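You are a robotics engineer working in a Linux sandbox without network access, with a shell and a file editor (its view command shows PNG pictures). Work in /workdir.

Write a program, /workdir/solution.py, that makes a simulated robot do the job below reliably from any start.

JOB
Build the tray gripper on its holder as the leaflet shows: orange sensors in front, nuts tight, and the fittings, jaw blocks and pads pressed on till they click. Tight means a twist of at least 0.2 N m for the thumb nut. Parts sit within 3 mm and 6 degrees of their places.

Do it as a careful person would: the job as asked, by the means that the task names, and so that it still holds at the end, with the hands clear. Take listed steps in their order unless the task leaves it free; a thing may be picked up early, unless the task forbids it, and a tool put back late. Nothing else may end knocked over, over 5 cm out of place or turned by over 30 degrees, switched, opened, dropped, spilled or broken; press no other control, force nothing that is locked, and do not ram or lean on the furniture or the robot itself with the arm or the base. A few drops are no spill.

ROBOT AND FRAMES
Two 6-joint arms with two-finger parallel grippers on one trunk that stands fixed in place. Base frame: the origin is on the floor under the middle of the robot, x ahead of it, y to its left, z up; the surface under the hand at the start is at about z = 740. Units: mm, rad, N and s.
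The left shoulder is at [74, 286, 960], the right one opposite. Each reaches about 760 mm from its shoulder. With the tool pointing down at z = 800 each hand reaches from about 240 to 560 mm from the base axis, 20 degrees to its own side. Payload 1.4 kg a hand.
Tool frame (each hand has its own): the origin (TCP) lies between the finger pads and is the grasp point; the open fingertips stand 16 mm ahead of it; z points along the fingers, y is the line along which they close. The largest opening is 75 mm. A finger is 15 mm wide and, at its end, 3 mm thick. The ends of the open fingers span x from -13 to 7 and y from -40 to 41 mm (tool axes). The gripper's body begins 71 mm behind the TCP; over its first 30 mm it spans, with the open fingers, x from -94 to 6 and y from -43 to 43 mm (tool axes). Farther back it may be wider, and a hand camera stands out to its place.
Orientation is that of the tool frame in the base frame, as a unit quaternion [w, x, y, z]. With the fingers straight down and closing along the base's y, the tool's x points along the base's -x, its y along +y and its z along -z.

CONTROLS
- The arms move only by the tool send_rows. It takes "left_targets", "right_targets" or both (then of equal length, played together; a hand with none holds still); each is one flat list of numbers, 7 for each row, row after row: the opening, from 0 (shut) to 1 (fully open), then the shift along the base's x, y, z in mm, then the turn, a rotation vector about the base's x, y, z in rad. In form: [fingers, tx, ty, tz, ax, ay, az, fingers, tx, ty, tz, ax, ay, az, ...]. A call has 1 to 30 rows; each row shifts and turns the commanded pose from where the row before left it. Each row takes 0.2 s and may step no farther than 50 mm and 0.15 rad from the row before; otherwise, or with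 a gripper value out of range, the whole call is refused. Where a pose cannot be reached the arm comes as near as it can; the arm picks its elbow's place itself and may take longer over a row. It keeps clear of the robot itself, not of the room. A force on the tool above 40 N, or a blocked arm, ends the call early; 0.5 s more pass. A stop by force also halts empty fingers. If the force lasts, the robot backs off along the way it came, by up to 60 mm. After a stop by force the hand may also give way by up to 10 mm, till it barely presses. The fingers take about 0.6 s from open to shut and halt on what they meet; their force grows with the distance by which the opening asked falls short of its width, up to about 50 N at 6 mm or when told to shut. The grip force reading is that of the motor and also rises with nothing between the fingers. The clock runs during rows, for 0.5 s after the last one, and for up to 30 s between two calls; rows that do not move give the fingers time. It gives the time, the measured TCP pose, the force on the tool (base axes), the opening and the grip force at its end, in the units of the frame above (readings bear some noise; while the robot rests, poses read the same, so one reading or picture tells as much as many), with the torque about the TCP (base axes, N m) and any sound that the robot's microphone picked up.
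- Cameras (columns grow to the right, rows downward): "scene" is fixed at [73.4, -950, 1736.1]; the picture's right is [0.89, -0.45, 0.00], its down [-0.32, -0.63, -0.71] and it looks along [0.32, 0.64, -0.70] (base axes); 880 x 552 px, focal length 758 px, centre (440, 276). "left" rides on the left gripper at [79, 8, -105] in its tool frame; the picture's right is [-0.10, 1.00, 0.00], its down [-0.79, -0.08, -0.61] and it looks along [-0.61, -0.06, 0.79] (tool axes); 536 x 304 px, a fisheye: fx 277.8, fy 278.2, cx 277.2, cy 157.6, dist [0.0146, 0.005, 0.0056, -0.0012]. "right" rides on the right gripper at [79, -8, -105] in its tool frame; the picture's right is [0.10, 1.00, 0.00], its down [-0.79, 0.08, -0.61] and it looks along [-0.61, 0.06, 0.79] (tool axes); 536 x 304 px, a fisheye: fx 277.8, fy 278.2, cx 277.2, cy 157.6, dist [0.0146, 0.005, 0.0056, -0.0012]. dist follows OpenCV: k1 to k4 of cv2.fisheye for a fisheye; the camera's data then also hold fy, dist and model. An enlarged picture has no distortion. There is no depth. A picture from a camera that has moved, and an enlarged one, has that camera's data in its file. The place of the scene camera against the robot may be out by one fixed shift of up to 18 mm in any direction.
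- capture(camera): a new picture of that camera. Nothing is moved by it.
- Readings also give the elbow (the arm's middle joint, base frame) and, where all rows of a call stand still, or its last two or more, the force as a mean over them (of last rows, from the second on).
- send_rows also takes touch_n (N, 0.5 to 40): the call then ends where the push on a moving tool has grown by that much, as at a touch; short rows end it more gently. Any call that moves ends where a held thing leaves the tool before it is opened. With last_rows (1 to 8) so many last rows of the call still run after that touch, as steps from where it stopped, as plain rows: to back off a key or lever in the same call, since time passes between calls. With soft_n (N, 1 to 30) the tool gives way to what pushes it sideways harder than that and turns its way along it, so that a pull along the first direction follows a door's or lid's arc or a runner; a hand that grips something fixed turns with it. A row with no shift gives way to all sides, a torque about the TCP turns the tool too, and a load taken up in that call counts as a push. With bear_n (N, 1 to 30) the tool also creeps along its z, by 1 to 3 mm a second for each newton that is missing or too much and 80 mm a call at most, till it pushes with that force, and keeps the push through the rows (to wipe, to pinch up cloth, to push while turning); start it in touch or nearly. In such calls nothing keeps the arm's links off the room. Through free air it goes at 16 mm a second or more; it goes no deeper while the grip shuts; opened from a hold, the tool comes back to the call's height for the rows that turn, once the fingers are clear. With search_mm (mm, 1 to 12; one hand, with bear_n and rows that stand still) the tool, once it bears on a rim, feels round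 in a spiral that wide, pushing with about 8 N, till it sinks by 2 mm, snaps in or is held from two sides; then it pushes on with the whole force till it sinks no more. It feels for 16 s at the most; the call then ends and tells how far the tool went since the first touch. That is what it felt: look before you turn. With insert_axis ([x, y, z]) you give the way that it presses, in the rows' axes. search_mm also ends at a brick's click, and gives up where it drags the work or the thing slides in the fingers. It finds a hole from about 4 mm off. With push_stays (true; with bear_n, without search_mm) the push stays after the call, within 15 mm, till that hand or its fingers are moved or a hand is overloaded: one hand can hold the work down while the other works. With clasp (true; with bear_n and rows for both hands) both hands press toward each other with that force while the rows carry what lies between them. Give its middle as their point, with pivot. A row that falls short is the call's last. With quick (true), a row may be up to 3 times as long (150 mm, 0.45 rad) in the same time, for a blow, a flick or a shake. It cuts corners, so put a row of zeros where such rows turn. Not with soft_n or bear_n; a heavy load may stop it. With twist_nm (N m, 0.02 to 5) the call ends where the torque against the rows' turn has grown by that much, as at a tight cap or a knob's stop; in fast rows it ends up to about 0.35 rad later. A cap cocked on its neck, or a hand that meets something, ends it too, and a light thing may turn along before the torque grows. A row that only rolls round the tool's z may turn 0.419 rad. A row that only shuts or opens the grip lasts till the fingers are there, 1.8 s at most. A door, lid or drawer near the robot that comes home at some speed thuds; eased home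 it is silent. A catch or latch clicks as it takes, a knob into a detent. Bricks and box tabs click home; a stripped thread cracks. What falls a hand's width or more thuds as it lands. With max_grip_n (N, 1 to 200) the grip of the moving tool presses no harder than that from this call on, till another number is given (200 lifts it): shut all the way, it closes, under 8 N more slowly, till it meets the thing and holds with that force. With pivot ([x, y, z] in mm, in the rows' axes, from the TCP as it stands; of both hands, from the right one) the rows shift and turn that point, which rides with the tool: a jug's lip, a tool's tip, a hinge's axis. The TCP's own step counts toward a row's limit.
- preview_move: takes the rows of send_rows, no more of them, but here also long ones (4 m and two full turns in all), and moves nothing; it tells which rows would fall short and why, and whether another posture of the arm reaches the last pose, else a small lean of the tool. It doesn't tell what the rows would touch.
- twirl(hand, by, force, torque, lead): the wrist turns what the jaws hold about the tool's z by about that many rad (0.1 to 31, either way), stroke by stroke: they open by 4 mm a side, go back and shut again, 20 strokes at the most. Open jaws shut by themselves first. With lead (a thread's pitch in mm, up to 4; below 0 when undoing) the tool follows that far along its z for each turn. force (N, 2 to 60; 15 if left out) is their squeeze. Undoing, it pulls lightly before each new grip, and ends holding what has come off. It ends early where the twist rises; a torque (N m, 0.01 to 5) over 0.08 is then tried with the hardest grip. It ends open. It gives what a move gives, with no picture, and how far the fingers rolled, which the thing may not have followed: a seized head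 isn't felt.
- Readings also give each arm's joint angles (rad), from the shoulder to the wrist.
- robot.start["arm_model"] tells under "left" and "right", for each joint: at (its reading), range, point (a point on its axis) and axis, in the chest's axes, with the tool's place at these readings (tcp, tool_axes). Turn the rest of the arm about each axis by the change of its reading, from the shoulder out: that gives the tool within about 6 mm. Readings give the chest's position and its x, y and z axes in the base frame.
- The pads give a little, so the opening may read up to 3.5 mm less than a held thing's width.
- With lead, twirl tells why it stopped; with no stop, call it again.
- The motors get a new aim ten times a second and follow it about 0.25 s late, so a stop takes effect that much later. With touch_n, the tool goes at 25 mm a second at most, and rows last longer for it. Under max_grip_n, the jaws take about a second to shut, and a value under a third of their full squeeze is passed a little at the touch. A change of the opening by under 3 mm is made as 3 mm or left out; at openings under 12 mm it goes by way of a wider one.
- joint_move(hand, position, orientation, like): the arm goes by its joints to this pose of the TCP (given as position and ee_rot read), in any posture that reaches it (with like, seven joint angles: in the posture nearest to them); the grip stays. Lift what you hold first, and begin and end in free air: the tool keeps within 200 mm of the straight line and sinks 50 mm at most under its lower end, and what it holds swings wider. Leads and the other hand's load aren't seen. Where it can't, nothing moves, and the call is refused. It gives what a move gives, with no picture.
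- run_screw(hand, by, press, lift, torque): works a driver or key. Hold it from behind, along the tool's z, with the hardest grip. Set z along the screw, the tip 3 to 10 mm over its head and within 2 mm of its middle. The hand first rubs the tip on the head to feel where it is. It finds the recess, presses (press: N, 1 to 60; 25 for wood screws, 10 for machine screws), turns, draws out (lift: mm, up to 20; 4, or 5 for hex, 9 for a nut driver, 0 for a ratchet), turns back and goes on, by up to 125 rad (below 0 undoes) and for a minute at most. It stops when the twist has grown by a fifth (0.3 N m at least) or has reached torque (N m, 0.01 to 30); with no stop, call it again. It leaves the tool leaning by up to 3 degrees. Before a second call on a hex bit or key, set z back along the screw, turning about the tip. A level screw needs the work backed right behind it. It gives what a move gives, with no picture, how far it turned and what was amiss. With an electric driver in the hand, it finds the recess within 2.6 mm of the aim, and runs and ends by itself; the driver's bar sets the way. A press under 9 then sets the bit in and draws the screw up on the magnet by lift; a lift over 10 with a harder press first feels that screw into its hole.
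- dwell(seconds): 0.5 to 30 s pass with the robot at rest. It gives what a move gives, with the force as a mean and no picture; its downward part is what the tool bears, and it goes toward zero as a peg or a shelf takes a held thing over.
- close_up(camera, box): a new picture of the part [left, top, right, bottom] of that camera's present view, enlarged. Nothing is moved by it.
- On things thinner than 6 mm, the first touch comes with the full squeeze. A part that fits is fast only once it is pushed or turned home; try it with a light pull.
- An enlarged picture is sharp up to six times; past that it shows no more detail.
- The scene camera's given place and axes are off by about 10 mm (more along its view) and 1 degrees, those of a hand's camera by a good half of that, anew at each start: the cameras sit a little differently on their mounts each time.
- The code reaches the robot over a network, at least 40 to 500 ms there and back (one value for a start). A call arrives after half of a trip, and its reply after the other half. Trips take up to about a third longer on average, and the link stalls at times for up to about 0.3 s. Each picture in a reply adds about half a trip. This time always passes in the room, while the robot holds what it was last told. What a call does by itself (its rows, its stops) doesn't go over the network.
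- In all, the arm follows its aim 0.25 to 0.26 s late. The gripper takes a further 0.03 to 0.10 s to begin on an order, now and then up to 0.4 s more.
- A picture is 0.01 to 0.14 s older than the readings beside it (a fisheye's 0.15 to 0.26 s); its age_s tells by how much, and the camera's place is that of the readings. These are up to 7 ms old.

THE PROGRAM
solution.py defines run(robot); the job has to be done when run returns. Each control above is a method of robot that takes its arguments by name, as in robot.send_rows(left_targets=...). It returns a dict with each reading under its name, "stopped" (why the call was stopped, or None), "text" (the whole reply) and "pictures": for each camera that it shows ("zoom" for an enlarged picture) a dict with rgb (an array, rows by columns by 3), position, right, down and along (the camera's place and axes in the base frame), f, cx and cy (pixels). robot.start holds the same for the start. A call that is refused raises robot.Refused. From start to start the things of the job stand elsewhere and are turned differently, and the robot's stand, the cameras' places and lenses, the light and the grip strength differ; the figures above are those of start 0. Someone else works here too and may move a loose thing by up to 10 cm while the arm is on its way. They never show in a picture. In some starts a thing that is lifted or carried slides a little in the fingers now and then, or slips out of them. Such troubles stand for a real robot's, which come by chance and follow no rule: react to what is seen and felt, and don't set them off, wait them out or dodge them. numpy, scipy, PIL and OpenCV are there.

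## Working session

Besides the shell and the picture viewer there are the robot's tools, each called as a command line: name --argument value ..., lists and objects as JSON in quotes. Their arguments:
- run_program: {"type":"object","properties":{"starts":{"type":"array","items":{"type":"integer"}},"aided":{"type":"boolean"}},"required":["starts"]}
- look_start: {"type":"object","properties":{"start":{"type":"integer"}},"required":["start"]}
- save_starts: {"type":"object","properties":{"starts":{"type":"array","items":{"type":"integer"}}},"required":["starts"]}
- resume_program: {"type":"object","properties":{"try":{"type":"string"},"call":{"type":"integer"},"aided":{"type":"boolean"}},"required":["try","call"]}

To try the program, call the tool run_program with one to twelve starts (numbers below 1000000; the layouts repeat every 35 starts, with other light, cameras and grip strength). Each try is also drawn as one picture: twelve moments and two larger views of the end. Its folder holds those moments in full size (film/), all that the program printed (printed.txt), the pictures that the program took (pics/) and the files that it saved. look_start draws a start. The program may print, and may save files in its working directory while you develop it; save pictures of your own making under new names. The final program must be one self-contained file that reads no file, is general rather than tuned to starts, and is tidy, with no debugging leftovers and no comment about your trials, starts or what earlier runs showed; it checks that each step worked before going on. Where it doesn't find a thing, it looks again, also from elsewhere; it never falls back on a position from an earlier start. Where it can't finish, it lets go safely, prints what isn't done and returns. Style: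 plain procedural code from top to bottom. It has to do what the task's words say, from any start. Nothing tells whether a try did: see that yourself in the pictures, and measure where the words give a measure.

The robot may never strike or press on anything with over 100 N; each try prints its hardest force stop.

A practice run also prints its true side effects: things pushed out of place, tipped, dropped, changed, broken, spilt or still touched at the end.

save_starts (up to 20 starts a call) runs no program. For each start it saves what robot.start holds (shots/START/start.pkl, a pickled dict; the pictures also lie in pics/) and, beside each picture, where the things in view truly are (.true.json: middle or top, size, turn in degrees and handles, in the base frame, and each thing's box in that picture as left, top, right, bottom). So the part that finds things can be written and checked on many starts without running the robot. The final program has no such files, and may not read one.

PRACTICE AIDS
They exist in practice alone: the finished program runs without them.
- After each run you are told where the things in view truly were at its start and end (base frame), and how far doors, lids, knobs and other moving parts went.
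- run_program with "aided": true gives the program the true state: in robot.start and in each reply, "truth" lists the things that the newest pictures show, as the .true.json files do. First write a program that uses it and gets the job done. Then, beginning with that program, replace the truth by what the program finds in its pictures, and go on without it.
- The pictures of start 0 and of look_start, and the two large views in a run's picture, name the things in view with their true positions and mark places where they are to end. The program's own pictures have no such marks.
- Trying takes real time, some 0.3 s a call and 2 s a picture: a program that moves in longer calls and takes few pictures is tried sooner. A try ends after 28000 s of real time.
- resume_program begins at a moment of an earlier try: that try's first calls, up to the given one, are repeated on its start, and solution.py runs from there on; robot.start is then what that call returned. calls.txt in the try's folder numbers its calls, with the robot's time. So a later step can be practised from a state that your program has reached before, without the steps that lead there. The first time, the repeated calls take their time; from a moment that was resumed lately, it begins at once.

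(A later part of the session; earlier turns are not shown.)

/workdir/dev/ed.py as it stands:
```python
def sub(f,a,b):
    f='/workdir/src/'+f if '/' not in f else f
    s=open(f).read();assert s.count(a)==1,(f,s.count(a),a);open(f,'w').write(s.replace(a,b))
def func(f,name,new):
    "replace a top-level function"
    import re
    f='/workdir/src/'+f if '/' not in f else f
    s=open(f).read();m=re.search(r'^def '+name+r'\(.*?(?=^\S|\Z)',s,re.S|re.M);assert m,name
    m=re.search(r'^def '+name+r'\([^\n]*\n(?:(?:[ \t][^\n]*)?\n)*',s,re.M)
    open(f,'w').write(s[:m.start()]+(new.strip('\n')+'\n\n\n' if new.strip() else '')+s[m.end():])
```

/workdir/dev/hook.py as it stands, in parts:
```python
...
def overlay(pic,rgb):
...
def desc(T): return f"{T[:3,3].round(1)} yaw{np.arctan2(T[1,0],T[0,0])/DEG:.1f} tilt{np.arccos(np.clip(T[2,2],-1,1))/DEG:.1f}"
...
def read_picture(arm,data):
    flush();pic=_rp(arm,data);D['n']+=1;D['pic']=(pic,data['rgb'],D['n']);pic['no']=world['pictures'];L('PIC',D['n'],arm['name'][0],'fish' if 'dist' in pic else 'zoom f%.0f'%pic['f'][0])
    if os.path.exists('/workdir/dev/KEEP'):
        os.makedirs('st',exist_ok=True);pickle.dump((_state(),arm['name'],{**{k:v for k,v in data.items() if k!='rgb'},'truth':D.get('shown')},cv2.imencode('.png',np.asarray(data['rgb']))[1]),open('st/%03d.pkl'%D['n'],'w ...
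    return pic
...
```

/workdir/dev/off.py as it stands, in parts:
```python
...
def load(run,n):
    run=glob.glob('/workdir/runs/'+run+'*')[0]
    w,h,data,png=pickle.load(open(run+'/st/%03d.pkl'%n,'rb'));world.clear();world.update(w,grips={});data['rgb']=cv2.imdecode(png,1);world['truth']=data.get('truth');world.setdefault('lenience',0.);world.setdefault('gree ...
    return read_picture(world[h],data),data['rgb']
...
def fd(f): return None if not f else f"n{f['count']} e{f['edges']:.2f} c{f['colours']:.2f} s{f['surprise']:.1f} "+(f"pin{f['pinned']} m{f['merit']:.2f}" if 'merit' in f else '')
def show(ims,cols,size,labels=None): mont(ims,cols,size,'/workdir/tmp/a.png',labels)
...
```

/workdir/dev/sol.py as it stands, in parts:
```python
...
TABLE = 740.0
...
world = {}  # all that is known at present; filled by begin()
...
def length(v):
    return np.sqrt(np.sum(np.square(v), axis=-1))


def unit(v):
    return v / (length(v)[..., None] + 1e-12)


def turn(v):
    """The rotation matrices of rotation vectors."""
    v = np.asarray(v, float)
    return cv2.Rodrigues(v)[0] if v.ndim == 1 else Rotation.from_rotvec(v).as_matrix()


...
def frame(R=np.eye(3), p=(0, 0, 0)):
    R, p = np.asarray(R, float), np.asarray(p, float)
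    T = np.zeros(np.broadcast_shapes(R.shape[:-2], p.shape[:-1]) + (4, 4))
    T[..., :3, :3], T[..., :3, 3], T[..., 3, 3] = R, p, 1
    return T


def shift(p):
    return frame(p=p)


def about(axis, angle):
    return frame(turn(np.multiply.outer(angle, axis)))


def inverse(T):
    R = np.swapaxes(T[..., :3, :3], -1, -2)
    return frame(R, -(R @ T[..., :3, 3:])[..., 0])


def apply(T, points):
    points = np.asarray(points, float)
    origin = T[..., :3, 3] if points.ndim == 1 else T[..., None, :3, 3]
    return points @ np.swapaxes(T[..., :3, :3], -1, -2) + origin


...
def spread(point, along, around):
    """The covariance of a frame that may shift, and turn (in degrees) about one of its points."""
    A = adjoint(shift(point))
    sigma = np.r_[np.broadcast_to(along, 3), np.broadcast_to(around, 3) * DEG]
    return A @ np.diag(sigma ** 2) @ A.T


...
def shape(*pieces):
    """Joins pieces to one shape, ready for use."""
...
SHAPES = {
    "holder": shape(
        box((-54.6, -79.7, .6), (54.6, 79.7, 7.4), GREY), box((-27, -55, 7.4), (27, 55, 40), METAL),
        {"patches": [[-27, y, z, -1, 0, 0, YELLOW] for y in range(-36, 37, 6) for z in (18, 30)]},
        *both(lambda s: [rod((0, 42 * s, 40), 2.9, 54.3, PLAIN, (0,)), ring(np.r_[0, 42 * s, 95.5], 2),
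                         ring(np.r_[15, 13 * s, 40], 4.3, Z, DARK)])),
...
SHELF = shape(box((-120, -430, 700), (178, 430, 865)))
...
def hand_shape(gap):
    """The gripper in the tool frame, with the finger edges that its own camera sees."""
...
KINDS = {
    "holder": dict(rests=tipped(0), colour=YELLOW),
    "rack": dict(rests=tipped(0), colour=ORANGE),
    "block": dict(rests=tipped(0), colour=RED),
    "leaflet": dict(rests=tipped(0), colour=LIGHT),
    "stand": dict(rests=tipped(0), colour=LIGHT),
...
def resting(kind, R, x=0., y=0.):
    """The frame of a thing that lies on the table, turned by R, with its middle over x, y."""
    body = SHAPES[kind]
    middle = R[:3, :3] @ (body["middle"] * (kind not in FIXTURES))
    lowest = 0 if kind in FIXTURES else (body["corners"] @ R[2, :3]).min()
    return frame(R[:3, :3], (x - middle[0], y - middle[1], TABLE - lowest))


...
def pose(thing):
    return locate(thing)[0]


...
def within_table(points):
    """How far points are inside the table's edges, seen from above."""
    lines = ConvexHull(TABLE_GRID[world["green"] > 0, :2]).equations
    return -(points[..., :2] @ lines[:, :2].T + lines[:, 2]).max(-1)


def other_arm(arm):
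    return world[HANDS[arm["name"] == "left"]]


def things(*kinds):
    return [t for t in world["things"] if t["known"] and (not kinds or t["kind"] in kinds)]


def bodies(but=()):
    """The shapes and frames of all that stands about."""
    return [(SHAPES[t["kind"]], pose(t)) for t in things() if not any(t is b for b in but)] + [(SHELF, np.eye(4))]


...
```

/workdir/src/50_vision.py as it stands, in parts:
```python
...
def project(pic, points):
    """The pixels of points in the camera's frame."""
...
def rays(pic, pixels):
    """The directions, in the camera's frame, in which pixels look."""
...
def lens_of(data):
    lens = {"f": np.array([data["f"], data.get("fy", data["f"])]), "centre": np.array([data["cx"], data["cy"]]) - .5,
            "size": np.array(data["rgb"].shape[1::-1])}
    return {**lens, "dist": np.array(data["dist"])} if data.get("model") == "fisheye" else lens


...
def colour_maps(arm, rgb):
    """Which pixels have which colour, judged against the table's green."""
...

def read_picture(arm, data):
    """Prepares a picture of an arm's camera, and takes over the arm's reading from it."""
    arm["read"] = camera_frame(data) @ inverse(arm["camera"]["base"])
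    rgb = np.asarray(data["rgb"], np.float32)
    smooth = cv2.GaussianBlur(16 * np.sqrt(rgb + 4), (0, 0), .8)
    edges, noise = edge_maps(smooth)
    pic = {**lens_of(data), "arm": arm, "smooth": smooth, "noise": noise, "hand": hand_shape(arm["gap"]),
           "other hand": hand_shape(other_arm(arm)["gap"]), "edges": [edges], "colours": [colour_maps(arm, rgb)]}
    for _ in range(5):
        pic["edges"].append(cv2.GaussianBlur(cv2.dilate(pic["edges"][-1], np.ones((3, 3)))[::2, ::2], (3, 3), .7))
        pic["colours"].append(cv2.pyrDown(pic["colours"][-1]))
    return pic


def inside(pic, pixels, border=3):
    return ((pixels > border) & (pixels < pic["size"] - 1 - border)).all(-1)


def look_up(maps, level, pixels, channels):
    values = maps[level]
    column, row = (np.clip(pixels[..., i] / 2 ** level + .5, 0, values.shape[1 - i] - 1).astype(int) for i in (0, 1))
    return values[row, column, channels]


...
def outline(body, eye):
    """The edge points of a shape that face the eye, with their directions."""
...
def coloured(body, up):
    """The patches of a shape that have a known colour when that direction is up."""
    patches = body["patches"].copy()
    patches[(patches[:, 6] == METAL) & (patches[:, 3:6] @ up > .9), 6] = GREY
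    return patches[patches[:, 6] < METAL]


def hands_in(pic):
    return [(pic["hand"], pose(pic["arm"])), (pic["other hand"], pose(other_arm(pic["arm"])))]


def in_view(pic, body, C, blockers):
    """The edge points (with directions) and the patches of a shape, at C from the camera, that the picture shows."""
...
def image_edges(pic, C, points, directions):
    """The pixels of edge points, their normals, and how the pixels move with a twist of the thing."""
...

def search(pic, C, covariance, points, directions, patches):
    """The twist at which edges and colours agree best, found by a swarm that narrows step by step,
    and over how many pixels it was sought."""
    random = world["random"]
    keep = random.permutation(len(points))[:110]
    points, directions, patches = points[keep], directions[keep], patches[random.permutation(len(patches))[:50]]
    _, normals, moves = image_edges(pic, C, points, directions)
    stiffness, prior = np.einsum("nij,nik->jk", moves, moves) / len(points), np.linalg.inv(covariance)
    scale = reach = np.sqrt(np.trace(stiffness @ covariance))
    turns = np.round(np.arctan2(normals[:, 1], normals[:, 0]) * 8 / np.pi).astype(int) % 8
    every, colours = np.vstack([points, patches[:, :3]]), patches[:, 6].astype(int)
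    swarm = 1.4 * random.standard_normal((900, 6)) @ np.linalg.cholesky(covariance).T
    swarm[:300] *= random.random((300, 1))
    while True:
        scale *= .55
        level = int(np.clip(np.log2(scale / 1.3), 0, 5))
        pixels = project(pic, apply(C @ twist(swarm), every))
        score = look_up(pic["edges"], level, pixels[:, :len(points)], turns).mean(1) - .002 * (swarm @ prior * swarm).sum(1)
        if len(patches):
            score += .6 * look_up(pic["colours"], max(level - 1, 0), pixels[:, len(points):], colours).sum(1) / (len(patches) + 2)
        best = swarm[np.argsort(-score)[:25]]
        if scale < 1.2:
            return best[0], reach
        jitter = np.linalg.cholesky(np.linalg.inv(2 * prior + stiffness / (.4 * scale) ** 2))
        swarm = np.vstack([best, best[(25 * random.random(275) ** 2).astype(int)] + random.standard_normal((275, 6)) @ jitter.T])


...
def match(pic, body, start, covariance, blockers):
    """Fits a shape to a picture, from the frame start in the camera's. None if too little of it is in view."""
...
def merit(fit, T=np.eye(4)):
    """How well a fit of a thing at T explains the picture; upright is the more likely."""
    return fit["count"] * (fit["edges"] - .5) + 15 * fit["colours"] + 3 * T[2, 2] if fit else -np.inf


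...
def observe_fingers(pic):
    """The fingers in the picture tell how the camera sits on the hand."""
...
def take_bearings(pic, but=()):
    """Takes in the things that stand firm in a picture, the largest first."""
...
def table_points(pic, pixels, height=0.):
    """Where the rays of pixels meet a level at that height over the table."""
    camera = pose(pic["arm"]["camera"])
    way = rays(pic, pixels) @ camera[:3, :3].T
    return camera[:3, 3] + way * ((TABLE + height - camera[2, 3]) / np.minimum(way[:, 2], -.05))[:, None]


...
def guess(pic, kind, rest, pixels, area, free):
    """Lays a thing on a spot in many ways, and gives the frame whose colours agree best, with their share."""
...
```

```bash
cd /workdir && cat build.py && python3 - <<'E'
import sys
sys.path.insert(0,'dev')
from ed import *
func('50_vision.py','hidden','''
def unblocked(eye, points, blockers, shrink=.3):
    """What share of the way from the eye to each point is free."""
    share = np.ones(len(points))
    for body, T in blockers:
        start, way = apply(inverse(T), eye), (points - eye) @ T[:3, :3]
        t = np.clip(way @ (body["middle"] - start) / (way * way).sum(1), 0, share)
        near = np.flatnonzero(length(start + t[:, None] * way - body["middle"]) < body["radius"] - shrink)
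        for planes in body["planes"] if len(near) else ():
            rate = way[near] @ planes[:, :3].T + 1e-9
            t = -(planes[:, :3] @ start + planes[:, 3] + shrink) / rate
            enter, leave = np.where(rate < 0, t, 0).max(1).clip(0), np.where(rate > 0, t, 1).min(1)
            share[near] = np.minimum(share[near], np.where(enter < leave, enter, 1))
    return share


def hidden(eye, points, blockers, shrink=.3):
    """Which points cannot be seen from the eye."""
    return unblocked(eye, points, blockers, shrink) < 1
''')
sub('50_vision.py','''def read_picture(arm, data):''','''def coarser(edges, colours):
    """Maps of edges and colours at full size and halved five times."""
    maps = {"edges": [edges], "colours": [colours]}
    for _ in range(5):
        maps["edges"].append(cv2.GaussianBlur(cv2.dilate(maps["edges"][-1], np.ones((3, 3)))[::2, ::2], (3, 3), .7))
        maps["colours"].append(cv2.pyrDown(maps["colours"][-1]))
    return maps


def read_picture(arm, data):''')
sub('50_vision.py','''    pic = {**lens_of(data), "arm": arm, "smooth": smooth, "noise": noise, "hand": hand_shape(arm["gap"]),
           "other hand": hand_shape(other_arm(arm)["gap"]), "edges": [edges], "colours": [colour_maps(arm, rgb)]}
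    for _ in range(5):
        pic["edges"].append(cv2.GaussianBlur(cv2.dilate(pic["edges"][-1], np.ones((3, 3)))[::2, ::2], (3, 3), .7))
        pic["colours"].append(cv2.pyrDown(pic["colours"][-1]))
    return pic
''','''    return {**lens_of(data), **coarser(edges, colour_maps(arm, rgb)), "arm": arm, "smooth": smooth, "noise": noise,
            "hand": hand_shape(arm["gap"]), "other hand": hand_shape(other_arm(arm)["gap"])}
''')
E
cat > src/55_fallen.py <<'E'
# ---------------------------------------------------------------------------------- finding parts that fell

def what_is_new(pic):
    """The picture with the edges of all known things left out, and with the distance of the known scene in each pixel."""
    camera, (width, height) = pose(pic["arm"]["camera"]), pic["size"]
    grid = np.stack(np.meshgrid(np.arange(1.5, width, 4.), np.arange(1.5, height, 4.)), axis=-1)
    eye, points = camera[:3, 3], table_points(pic, grid.reshape(-1, 2))
    depth = length(points - eye) * unblocked(eye, points, bodies() + hands_in(pic))
    busy = hands_in(pic) + [(SHAPES["leaflet"], pose(t)) for t in things("leaflet")] + [(SHELF, np.eye(4))]
    known = (length(points - eye) * unblocked(eye, points, busy, -2.5) < depth + .1) & hidden(eye, points, busy, -2.5)
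    known |= (depth > 550) | (within_table(eye + unit(points - eye) * depth[:, None]) < -10)
    known, depth = (cv2.resize(values.reshape(grid.shape[:2]).astype(np.float32), (width, height), interpolation=cv2.INTER_NEAREST)
                    for values in (known, depth))
    edges = pic["edges"][0] * (1 - cv2.dilate(known, np.ones((5, 5))))[..., None]
    for thing in things():
        C = inverse(camera) @ pose(thing)
        points, directions, _ = in_view(pic, SHAPES[thing["kind"]], C, bodies(but=[thing]))
        if len(points):
            ends = project(pic, apply(C, points[:, None] + np.multiply.outer([-3.5, 3.5], directions).swapaxes(0, 1)))
            turns, lines = turns_of(image_edges(pic, C, points, directions)[1]), np.ones((8, height, width), np.uint8)
            thickness = int(3 + 2.5 * pic["f"][0] / length(apply(C, points.mean(0))))
            for k in range(8):
                cv2.polylines(lines[k], ends[(turns - k + 1) % 8 < 3].round().astype(np.int32), False, 0, thickness)
            edges *= lines.transpose(1, 2, 0)
    return {**pic, **coarser(edges, pic["colours"][0]), "depth": [depth[..., None]]}


def attitudes(kind):
    """Many turns in which a part may lie after a fall: small parts in any, larger ones mostly near a rest."""
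    random, rests = world["random"], np.array(KINDS[kind]["rests"])
    count = 500 if KINDS[kind]["sides"] > 2 else 1500
    tilts = random.normal(size=(count, 3)) * random.choice([.05, .2, .5, 9 / SHAPES[kind]["radius"] ** .5], (count, 1))
    return about(Z, random.uniform(0, 2 * np.pi, count)) @ frame(turn(tilts)) @ rests[random.integers(len(rests), size=count)]


def cast_about(new, kind, count):
    """That many different frames at which a part would best explain the new edges of a picture, the best first."""
    body, random, camera = SHAPES[kind], world["random"], pose(new["arm"]["camera"])
    eye, view, strength = camera[:3, 3], inverse(camera), new["edges"][0].max(2)
    tinged = cv2.dilate(new["colours"][0][..., KINDS[kind]["colour"]], np.ones((7, 7)))
    odds = (strength ** 2 * (strength > .15) * (1 + 8 * tinged)).ravel().astype(float) + 1e-12
    rows, columns = np.unravel_index(random.choice(len(odds), 4000, p=odds / odds.sum()), strength.shape)
    ways = rays(new, np.c_[columns, rows]) @ camera[:3, :3].T
    floors = eye + ways * new["depth"][0][rows, columns]
    turns, guesses = new["edges"][0][rows, columns].argmax(1), []
    for R in attitudes(kind):
        seeds = np.argsort(length(floors - floors[random.integers(len(floors))]))[:random.integers(200, 4000)]
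        seeds = random.choice(seeds, 200)
        T = shift(floors[seeds].mean(0)) @ resting(kind, R) @ np.eye(4)
        T[2, 3] -= TABLE
        points, directions = outline(body, apply(inverse(T), eye))
        patches = coloured(body, T[2, :3])
        patches = random.permutation(patches[(unit(apply(inverse(T), eye) - patches[:, :3]) * patches[:, 3:6]).sum(1) > .2])[:25]
        keep = random.permutation(len(points))[:60]
        points, wanted = points[keep], turns_of(image_edges(new, view @ T, points[keep], directions[keep])[1])
        chosen = ((wanted == turns[seeds, None]) + random.random((200, len(points))) * .9).argmax(1)
        every = apply(T, np.vstack([points, patches[:, :3]]))
        level = every[chosen, 2] - floors[seeds, 2].mean() + TABLE + (floors[seeds, 2] - TABLE) * (random.random(200) < .7)
        moves = eye + ways[seeds] * ((level - eye[2]) / np.minimum(ways[seeds, 2], -.05))[:, None] - every[chosen]
        seen = apply(view, every + moves[:, None])
        pixels = project(new, seen)
        shown = inside(new, pixels) & (length(seen) < look_up(new["depth"], 0, pixels, 0) + 3)
        coarse = int(np.clip(np.log2(.08 * body["radius"] * new["f"][0] / length(seen[:, 0]).mean()), 0, 4))
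        edges = look_up(new["edges"], coarse, pixels[:, :len(points)], wanted)
        colours = look_up(new["colours"], max(coarse - 1, 0), pixels[:, len(points):], patches[:, 6].astype(int))
        scores = (np.where(shown[:, :len(points)], edges, .15).mean(1)
                  + .4 * (np.where(shown[:, len(points):], colours, .4).sum(1) + 1) / (len(patches) + 2))
        guesses.append((scores.max(), shift(moves[scores.argmax()]) @ T))
    found = []
    for score, T in sorted(guesses, key=lambda guess: -guess[0]):
        if len(found) < count and all(length(apply(T, body["corners"]).mean(0) - apply(U, body["corners"]).mean(0)) > .3 * body["radius"]
                                      or T[:3, 2] @ U[:3, 2] < .96 for U in found):
            found.append(T)
    return found


E
python3 - <<'E'
import sys
sys.path.insert(0,'/workdir/dev')
from ed import *
sub('50_vision.py','''    turns = np.round(np.arctan2(normals[:, 1], normals[:, 0]) * 8 / np.pi).astype(int) % 8
    every, colours = np.vstack([points, patches[:, :3]]), patches[:, 6].astype(int)''','''    every, turns, colours = np.vstack([points, patches[:, :3]]), turns_of(normals), patches[:, 6].astype(int)''')
sub('50_vision.py','''def search(pic''','''def turns_of(normals):
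    """Which of the eight edge maps goes with each normal."""
    return np.round(np.arctan2(normals[:, 1], normals[:, 0]) * 8 / np.pi).astype(int) % 8


def search(pic''')
E
cd /workdir; python3 build.py dev/hook.py dev/e3.py; cd dev; cat > tf.py <<'E'
# offline test of the search for fallen parts: python3 tf.py "[(run,pic,kind),...]"
from off import *
ims=[];labs=[]
for run,n,kind in eval(sys.argv[1]):
    pic,rgb=load(run,n);observe_fingers(pic);take_bearings(pic);t0=time.time()
    new=what_is_new(pic);t1=time.time();G=cast_about(new,kind,12);t2=time.time();body=SHAPES[kind];view=inverse(pose(pic['arm']['camera']))
    F=[]
    for T in G:
        f=match(pic,body,view@T,spread(body['middle'],.15*body['radius'],10),bodies())
        if f: f=match(pic,body,f['C'],spread(body['middle'],.05*body['radius'],4),bodies())
        if f: F.append(f)
    order=np.argsort([-merit(f) for f in F])
    print(run,n,kind,f'{t1-t0:.1f} {t2-t1:.1f} {time.time()-t2:.1f}s')
    for i in order[:4]:
        T=inverse(view)@F[i]['C'];print('   ',i,fd(F[i]),desc(T),apply(T,body['middle']).round())
    ims+=[overlay(pic,rgb,1,[(body,F[order[0]]['C'])] if F else []),cv2.cvtColor((new['edges'][0].max(2)*255).astype(np.uint8),cv2.COLOR_GRAY2BGR)];labs+=[f'{n}','']
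show(ims,4,480,labs)
E
OMP_NUM_THREADS=1 python3 tf.py "[('021_start7',72,'nut'),('021_start7',119,'fitting'),('021_start7',279,'plate'),('021_start7',281,'plate'),('021_start7',312,'pin'),('021_start1',78,'head'),('021_start1',77,'head'),('021_start7',118,'fitting')]"
```

```text
import glob,sys
s=''.join(open(f).read() for f in sorted(glob.glob('/workdir/src/*.py')))
open('/workdir/dev/sol.py','w').write(s)
if 'final' in sys.argv: open('/workdir/solution.py','w').write(s.rstrip()+'\n')
for a in sys.argv[1:]:
    if a.endswith('.py'): s+='\n'+open(a).read()
if any(a.endswith('.py') for a in sys.argv[1:]): open('/workdir/solution.py','w').write(s)
print(len(s.splitlines()),'lines')
2398 lines
021_start7 72 nut 0.3 1.7 0.6s
    4 n107 e0.87 c1.00 s0.1  [345.7   6.1 747. ] yaw-107.7 tilt47.6 [349.   2. 752.]
    0 n107 e0.85 c1.00 s0.0  [345.2   6.  747.4] yaw-7.7 tilt47.8 [348.   2. 752.]
    6 n68 e0.34 c1.00 s0.8  [395.   -4.6 774.1] yaw62.7 tilt151.6 [391.  -4. 768.]
    7 n67 e0.33 c1.00 s0.3  [392.4  -4.8 776. ] yaw-117.1 tilt152.2 [389.  -4. 769.]
021_start7 119 fitting 0.3 1.6 0.5s
    1 n68 e0.90 c1.00 s0.4  [ 345.  -255.5  759.9] yaw162.3 tilt1.3 [ 345. -255.  777.]
    3 n59 e0.51 c1.00 s0.3  [ 357.3 -265.3  747.1] yaw163.7 tilt6.8 [ 356. -264.  764.]
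    7 n22 e0.50 c1.00 s0.1  [ 362.9 -268.1  771.2] yaw65.0 tilt139.7 [ 371. -275.  758.]
    11 n23 e0.43 c1.00 s1.1  [ 362.  -267.6  771.8] yaw22.3 tilt138.6 [ 372. -273.  759.]
021_start7 279 plate 0.2 3.5 0.5s
    1 n39 e0.51 c1.00 s24.5  [ 574.4 -273.6  804.1] yaw2.3 tilt54.0 [ 532. -261.  836.]
    2 n98 e0.41 c1.00 s1.7  [ 491.8 -241.3  845.6] yaw-9.0 tilt171.8 [ 499. -238.  791.]
    4 n88 e0.34 c1.00 s1.0  [ 504.4 -221.8  842.8] yaw118.3 tilt179.4 [ 505. -222.  788.]
    6 n71 e0.32 c0.88 s16.8  [ 440.2 -270.1  800.6] yaw131.3 tilt107.3 [ 482. -239.  784.]
021_start7 281 plate 0.3 3.6 0.6s
    8 n112 e0.68 c1.00 s0.5  [ 482.8 -248.5  850.8] yaw175.8 tilt177.7 [ 485. -248.  796.]
    10 n113 e0.66 c1.00 s2.6  [ 480.9 -250.3  852.4] yaw-3.7 tilt176.9 [ 483. -249.  798.]
    1 n53 e0.49 c1.00 s11.3  [ 473.3 -193.8  774.1] yaw16.3 tilt40.1 [ 464. -228.  816.]
    3 n20 e0.40 c1.00 s0.1  [ 440.8 -258.2  800.2] yaw46.6 tilt106.3 [ 478. -220.  785.]
021_start7 312 pin 0.2 1.6 0.5s
    4 n68 e0.78 c0.97 s0.1  [ 425.5 -390.9  758.4] yaw167.8 tilt102.5 [ 427. -411.  754.]
    5 n67 e0.78 c1.00 s0.3  [ 433.8 -391.5  748.7] yaw-15.9 tilt88.6 [ 431. -412.  749.]
    11 n75 e0.71 c0.97 s0.3  [ 443.2 -401.6  736.8] yaw-136.9 tilt54.8 [ 431. -413.  749.]
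    6 n78 e0.68 c0.97 s0.2  [ 442.4 -405.9  737.1] yaw-117.1 tilt48.5 [ 429. -414.  751.]
021_start1 78 head 0.3 5.2 0.8s
    11 n146 e0.80 c1.00 s0.0  [429.5 226.6 745.5] yaw-30.3 tilt10.4 [426. 228. 765.]
    0 n145 e0.79 c1.00 s0.0  [429.5 226.6 745.5] yaw-30.3 tilt10.3 [426. 228. 765.]
    2 n146 e0.69 c1.00 s0.0  [429.5 226.6 745.4] yaw149.6 tilt10.3 [426. 228. 765.]
    8 n83 e0.70 c1.00 s0.0  [424.7 229.5 776.6] yaw149.6 tilt169.5 [428. 228. 757.]
021_start1 77 head 0.3 6.1 1.0s
    3 n136 e0.90 c1.00 s0.0  [429.3 227.1 746.1] yaw-30.5 tilt9.6 [426. 229. 766.]
    2 n36 e0.56 c1.00 s12.7  [423.7 177.7 862.8] yaw152.5 tilt123.6 [436. 189. 852.]
    11 n114 e0.43 c1.00 s22.3  [374.9 207.7 817.8] yaw-134.4 tilt66.6 [387. 194. 826.]
    4 n85 e0.38 c1.00 s0.0  [425.3 149.9 806. ] yaw166.4 tilt137.5 [430. 162. 791.]
021_start7 118 fitting 0.3 2.0 0.6s
    6 n60 e0.93 c0.92 s0.1  [ 346.6 -255.9  756.3] yaw57.6 tilt0.9 [ 347. -256.  773.]
    11 n58 e0.86 c0.92 s0.4  [ 363.6 -264.7  741.1] yaw-74.2 tilt7.3 [ 362. -265.  758.]
    3 n58 e0.83 c0.96 s0.4  [ 362.8 -264.6  742. ] yaw-167.2 tilt7.1 [ 361. -264.  759.]
    5 n59 e0.85 c0.83 s0.3  [ 365.  -265.7  740.1] yaw-121.0 tilt8.1 [ 363. -265.  757.]
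```

View /workdir/tmp/a.png

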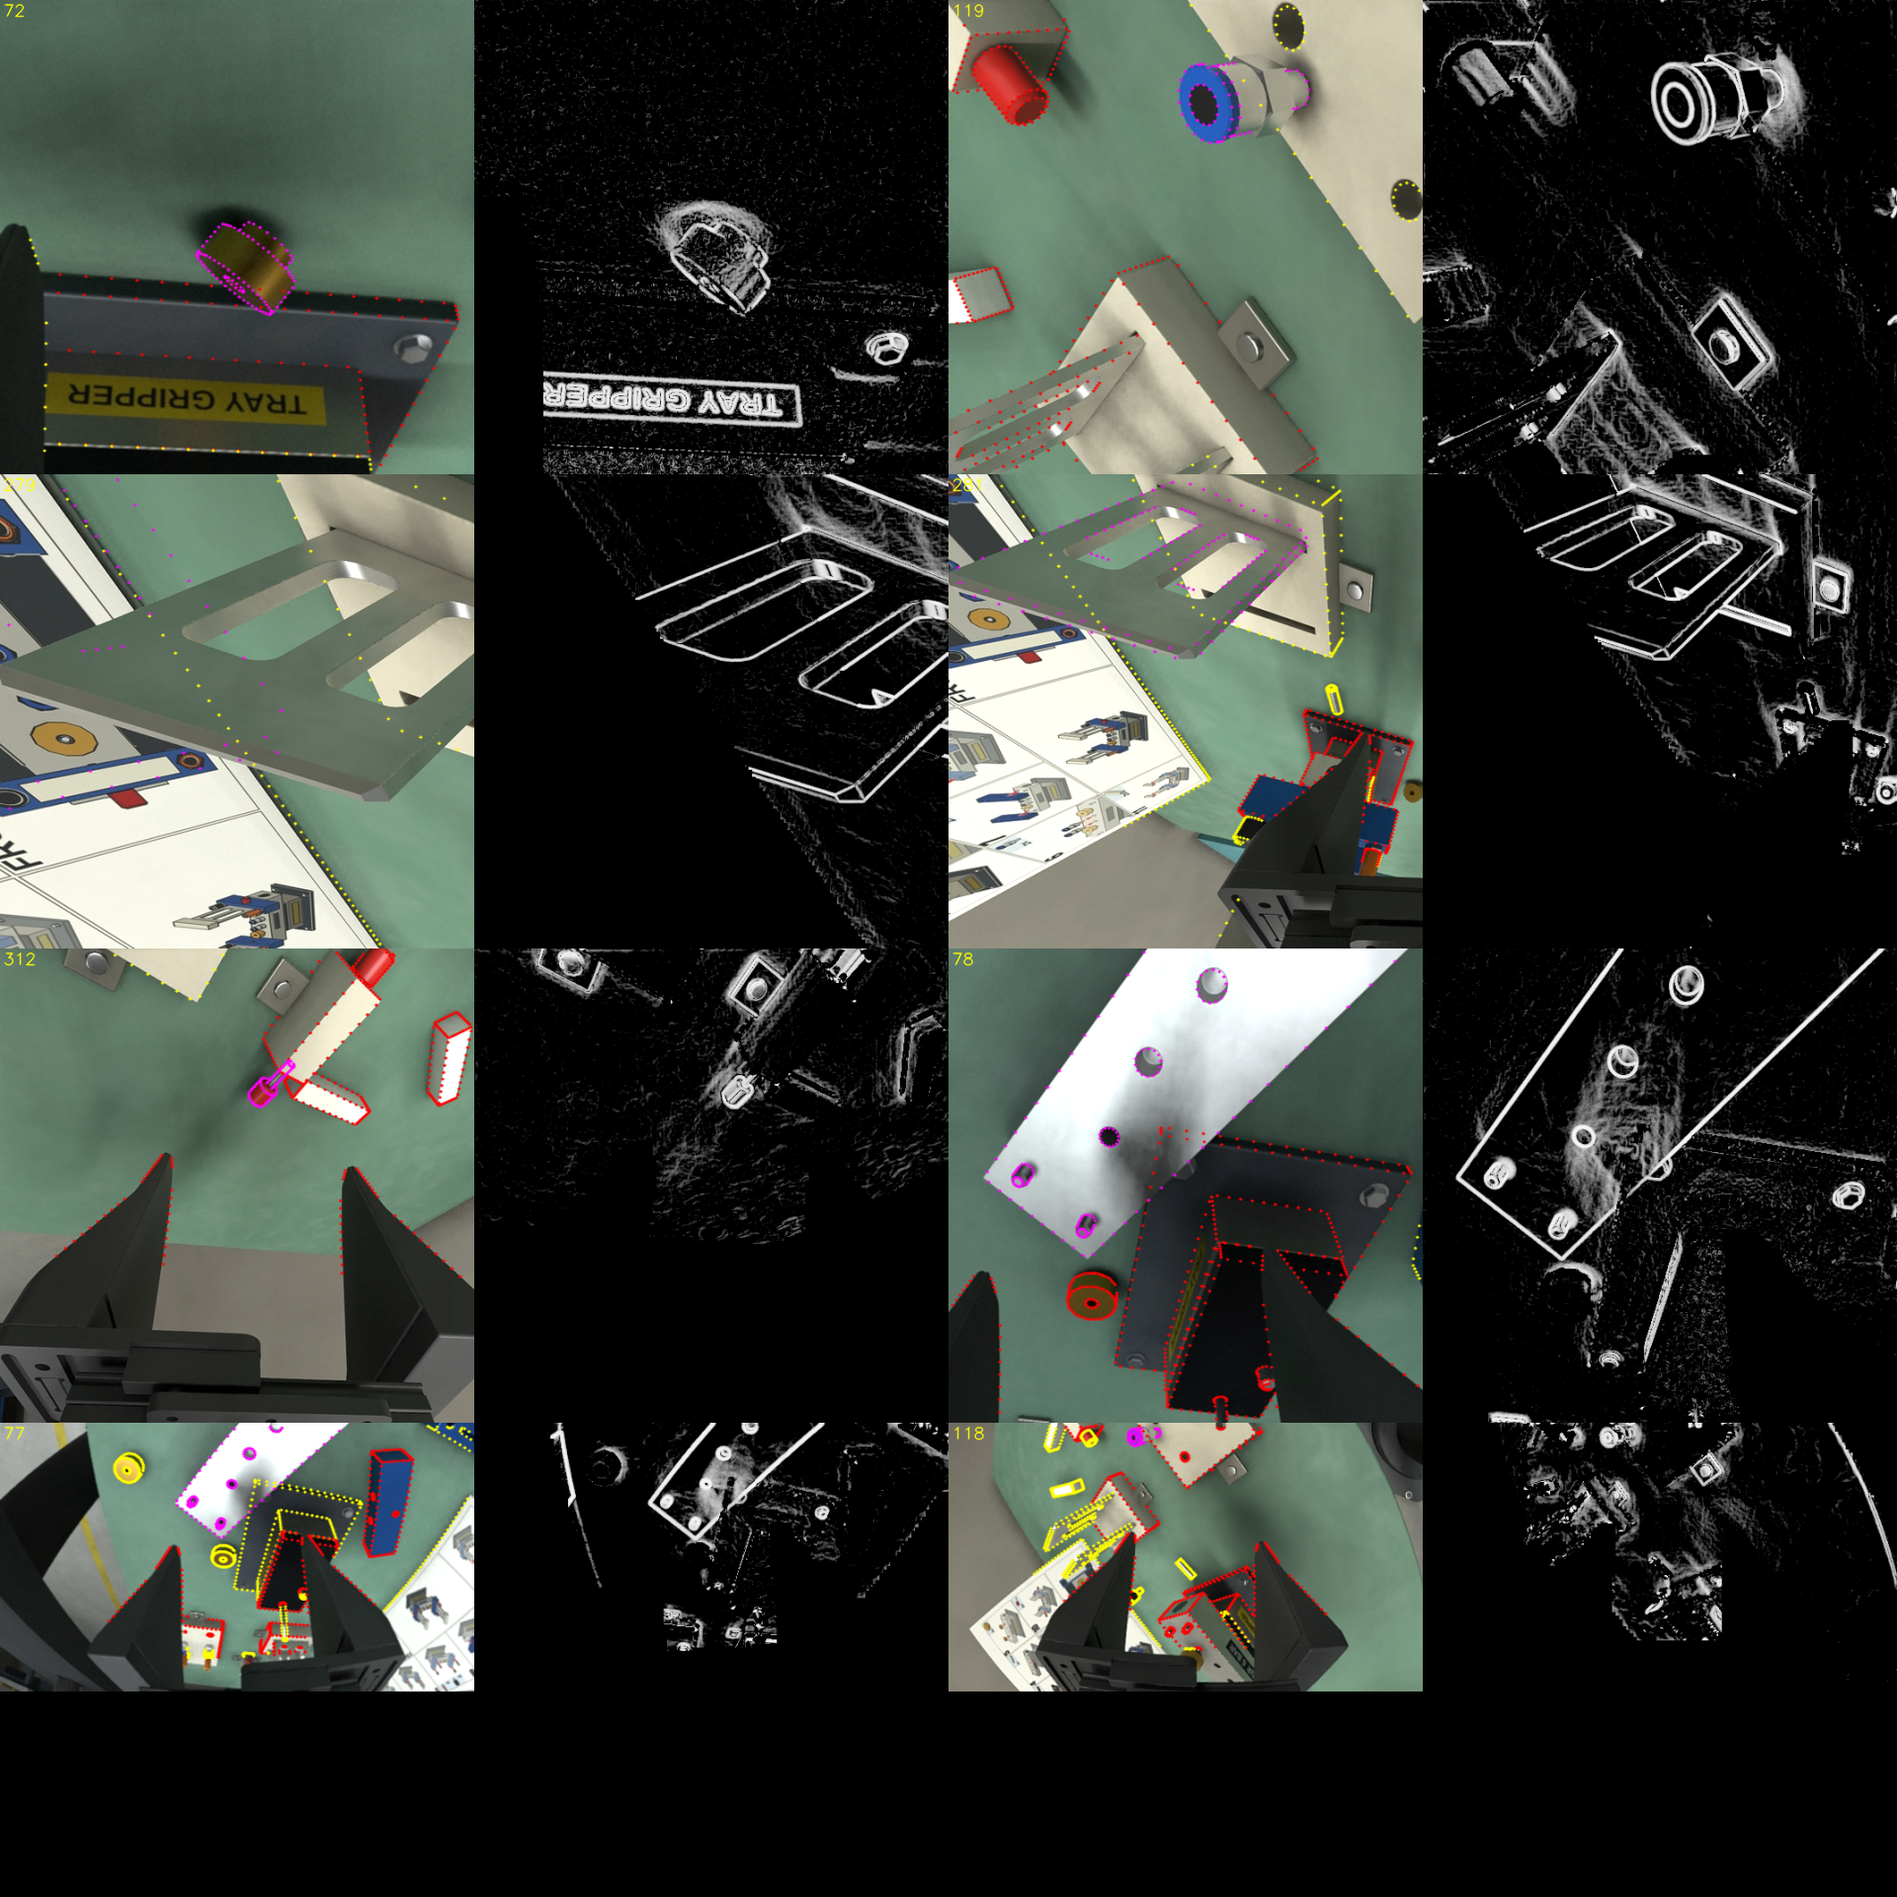

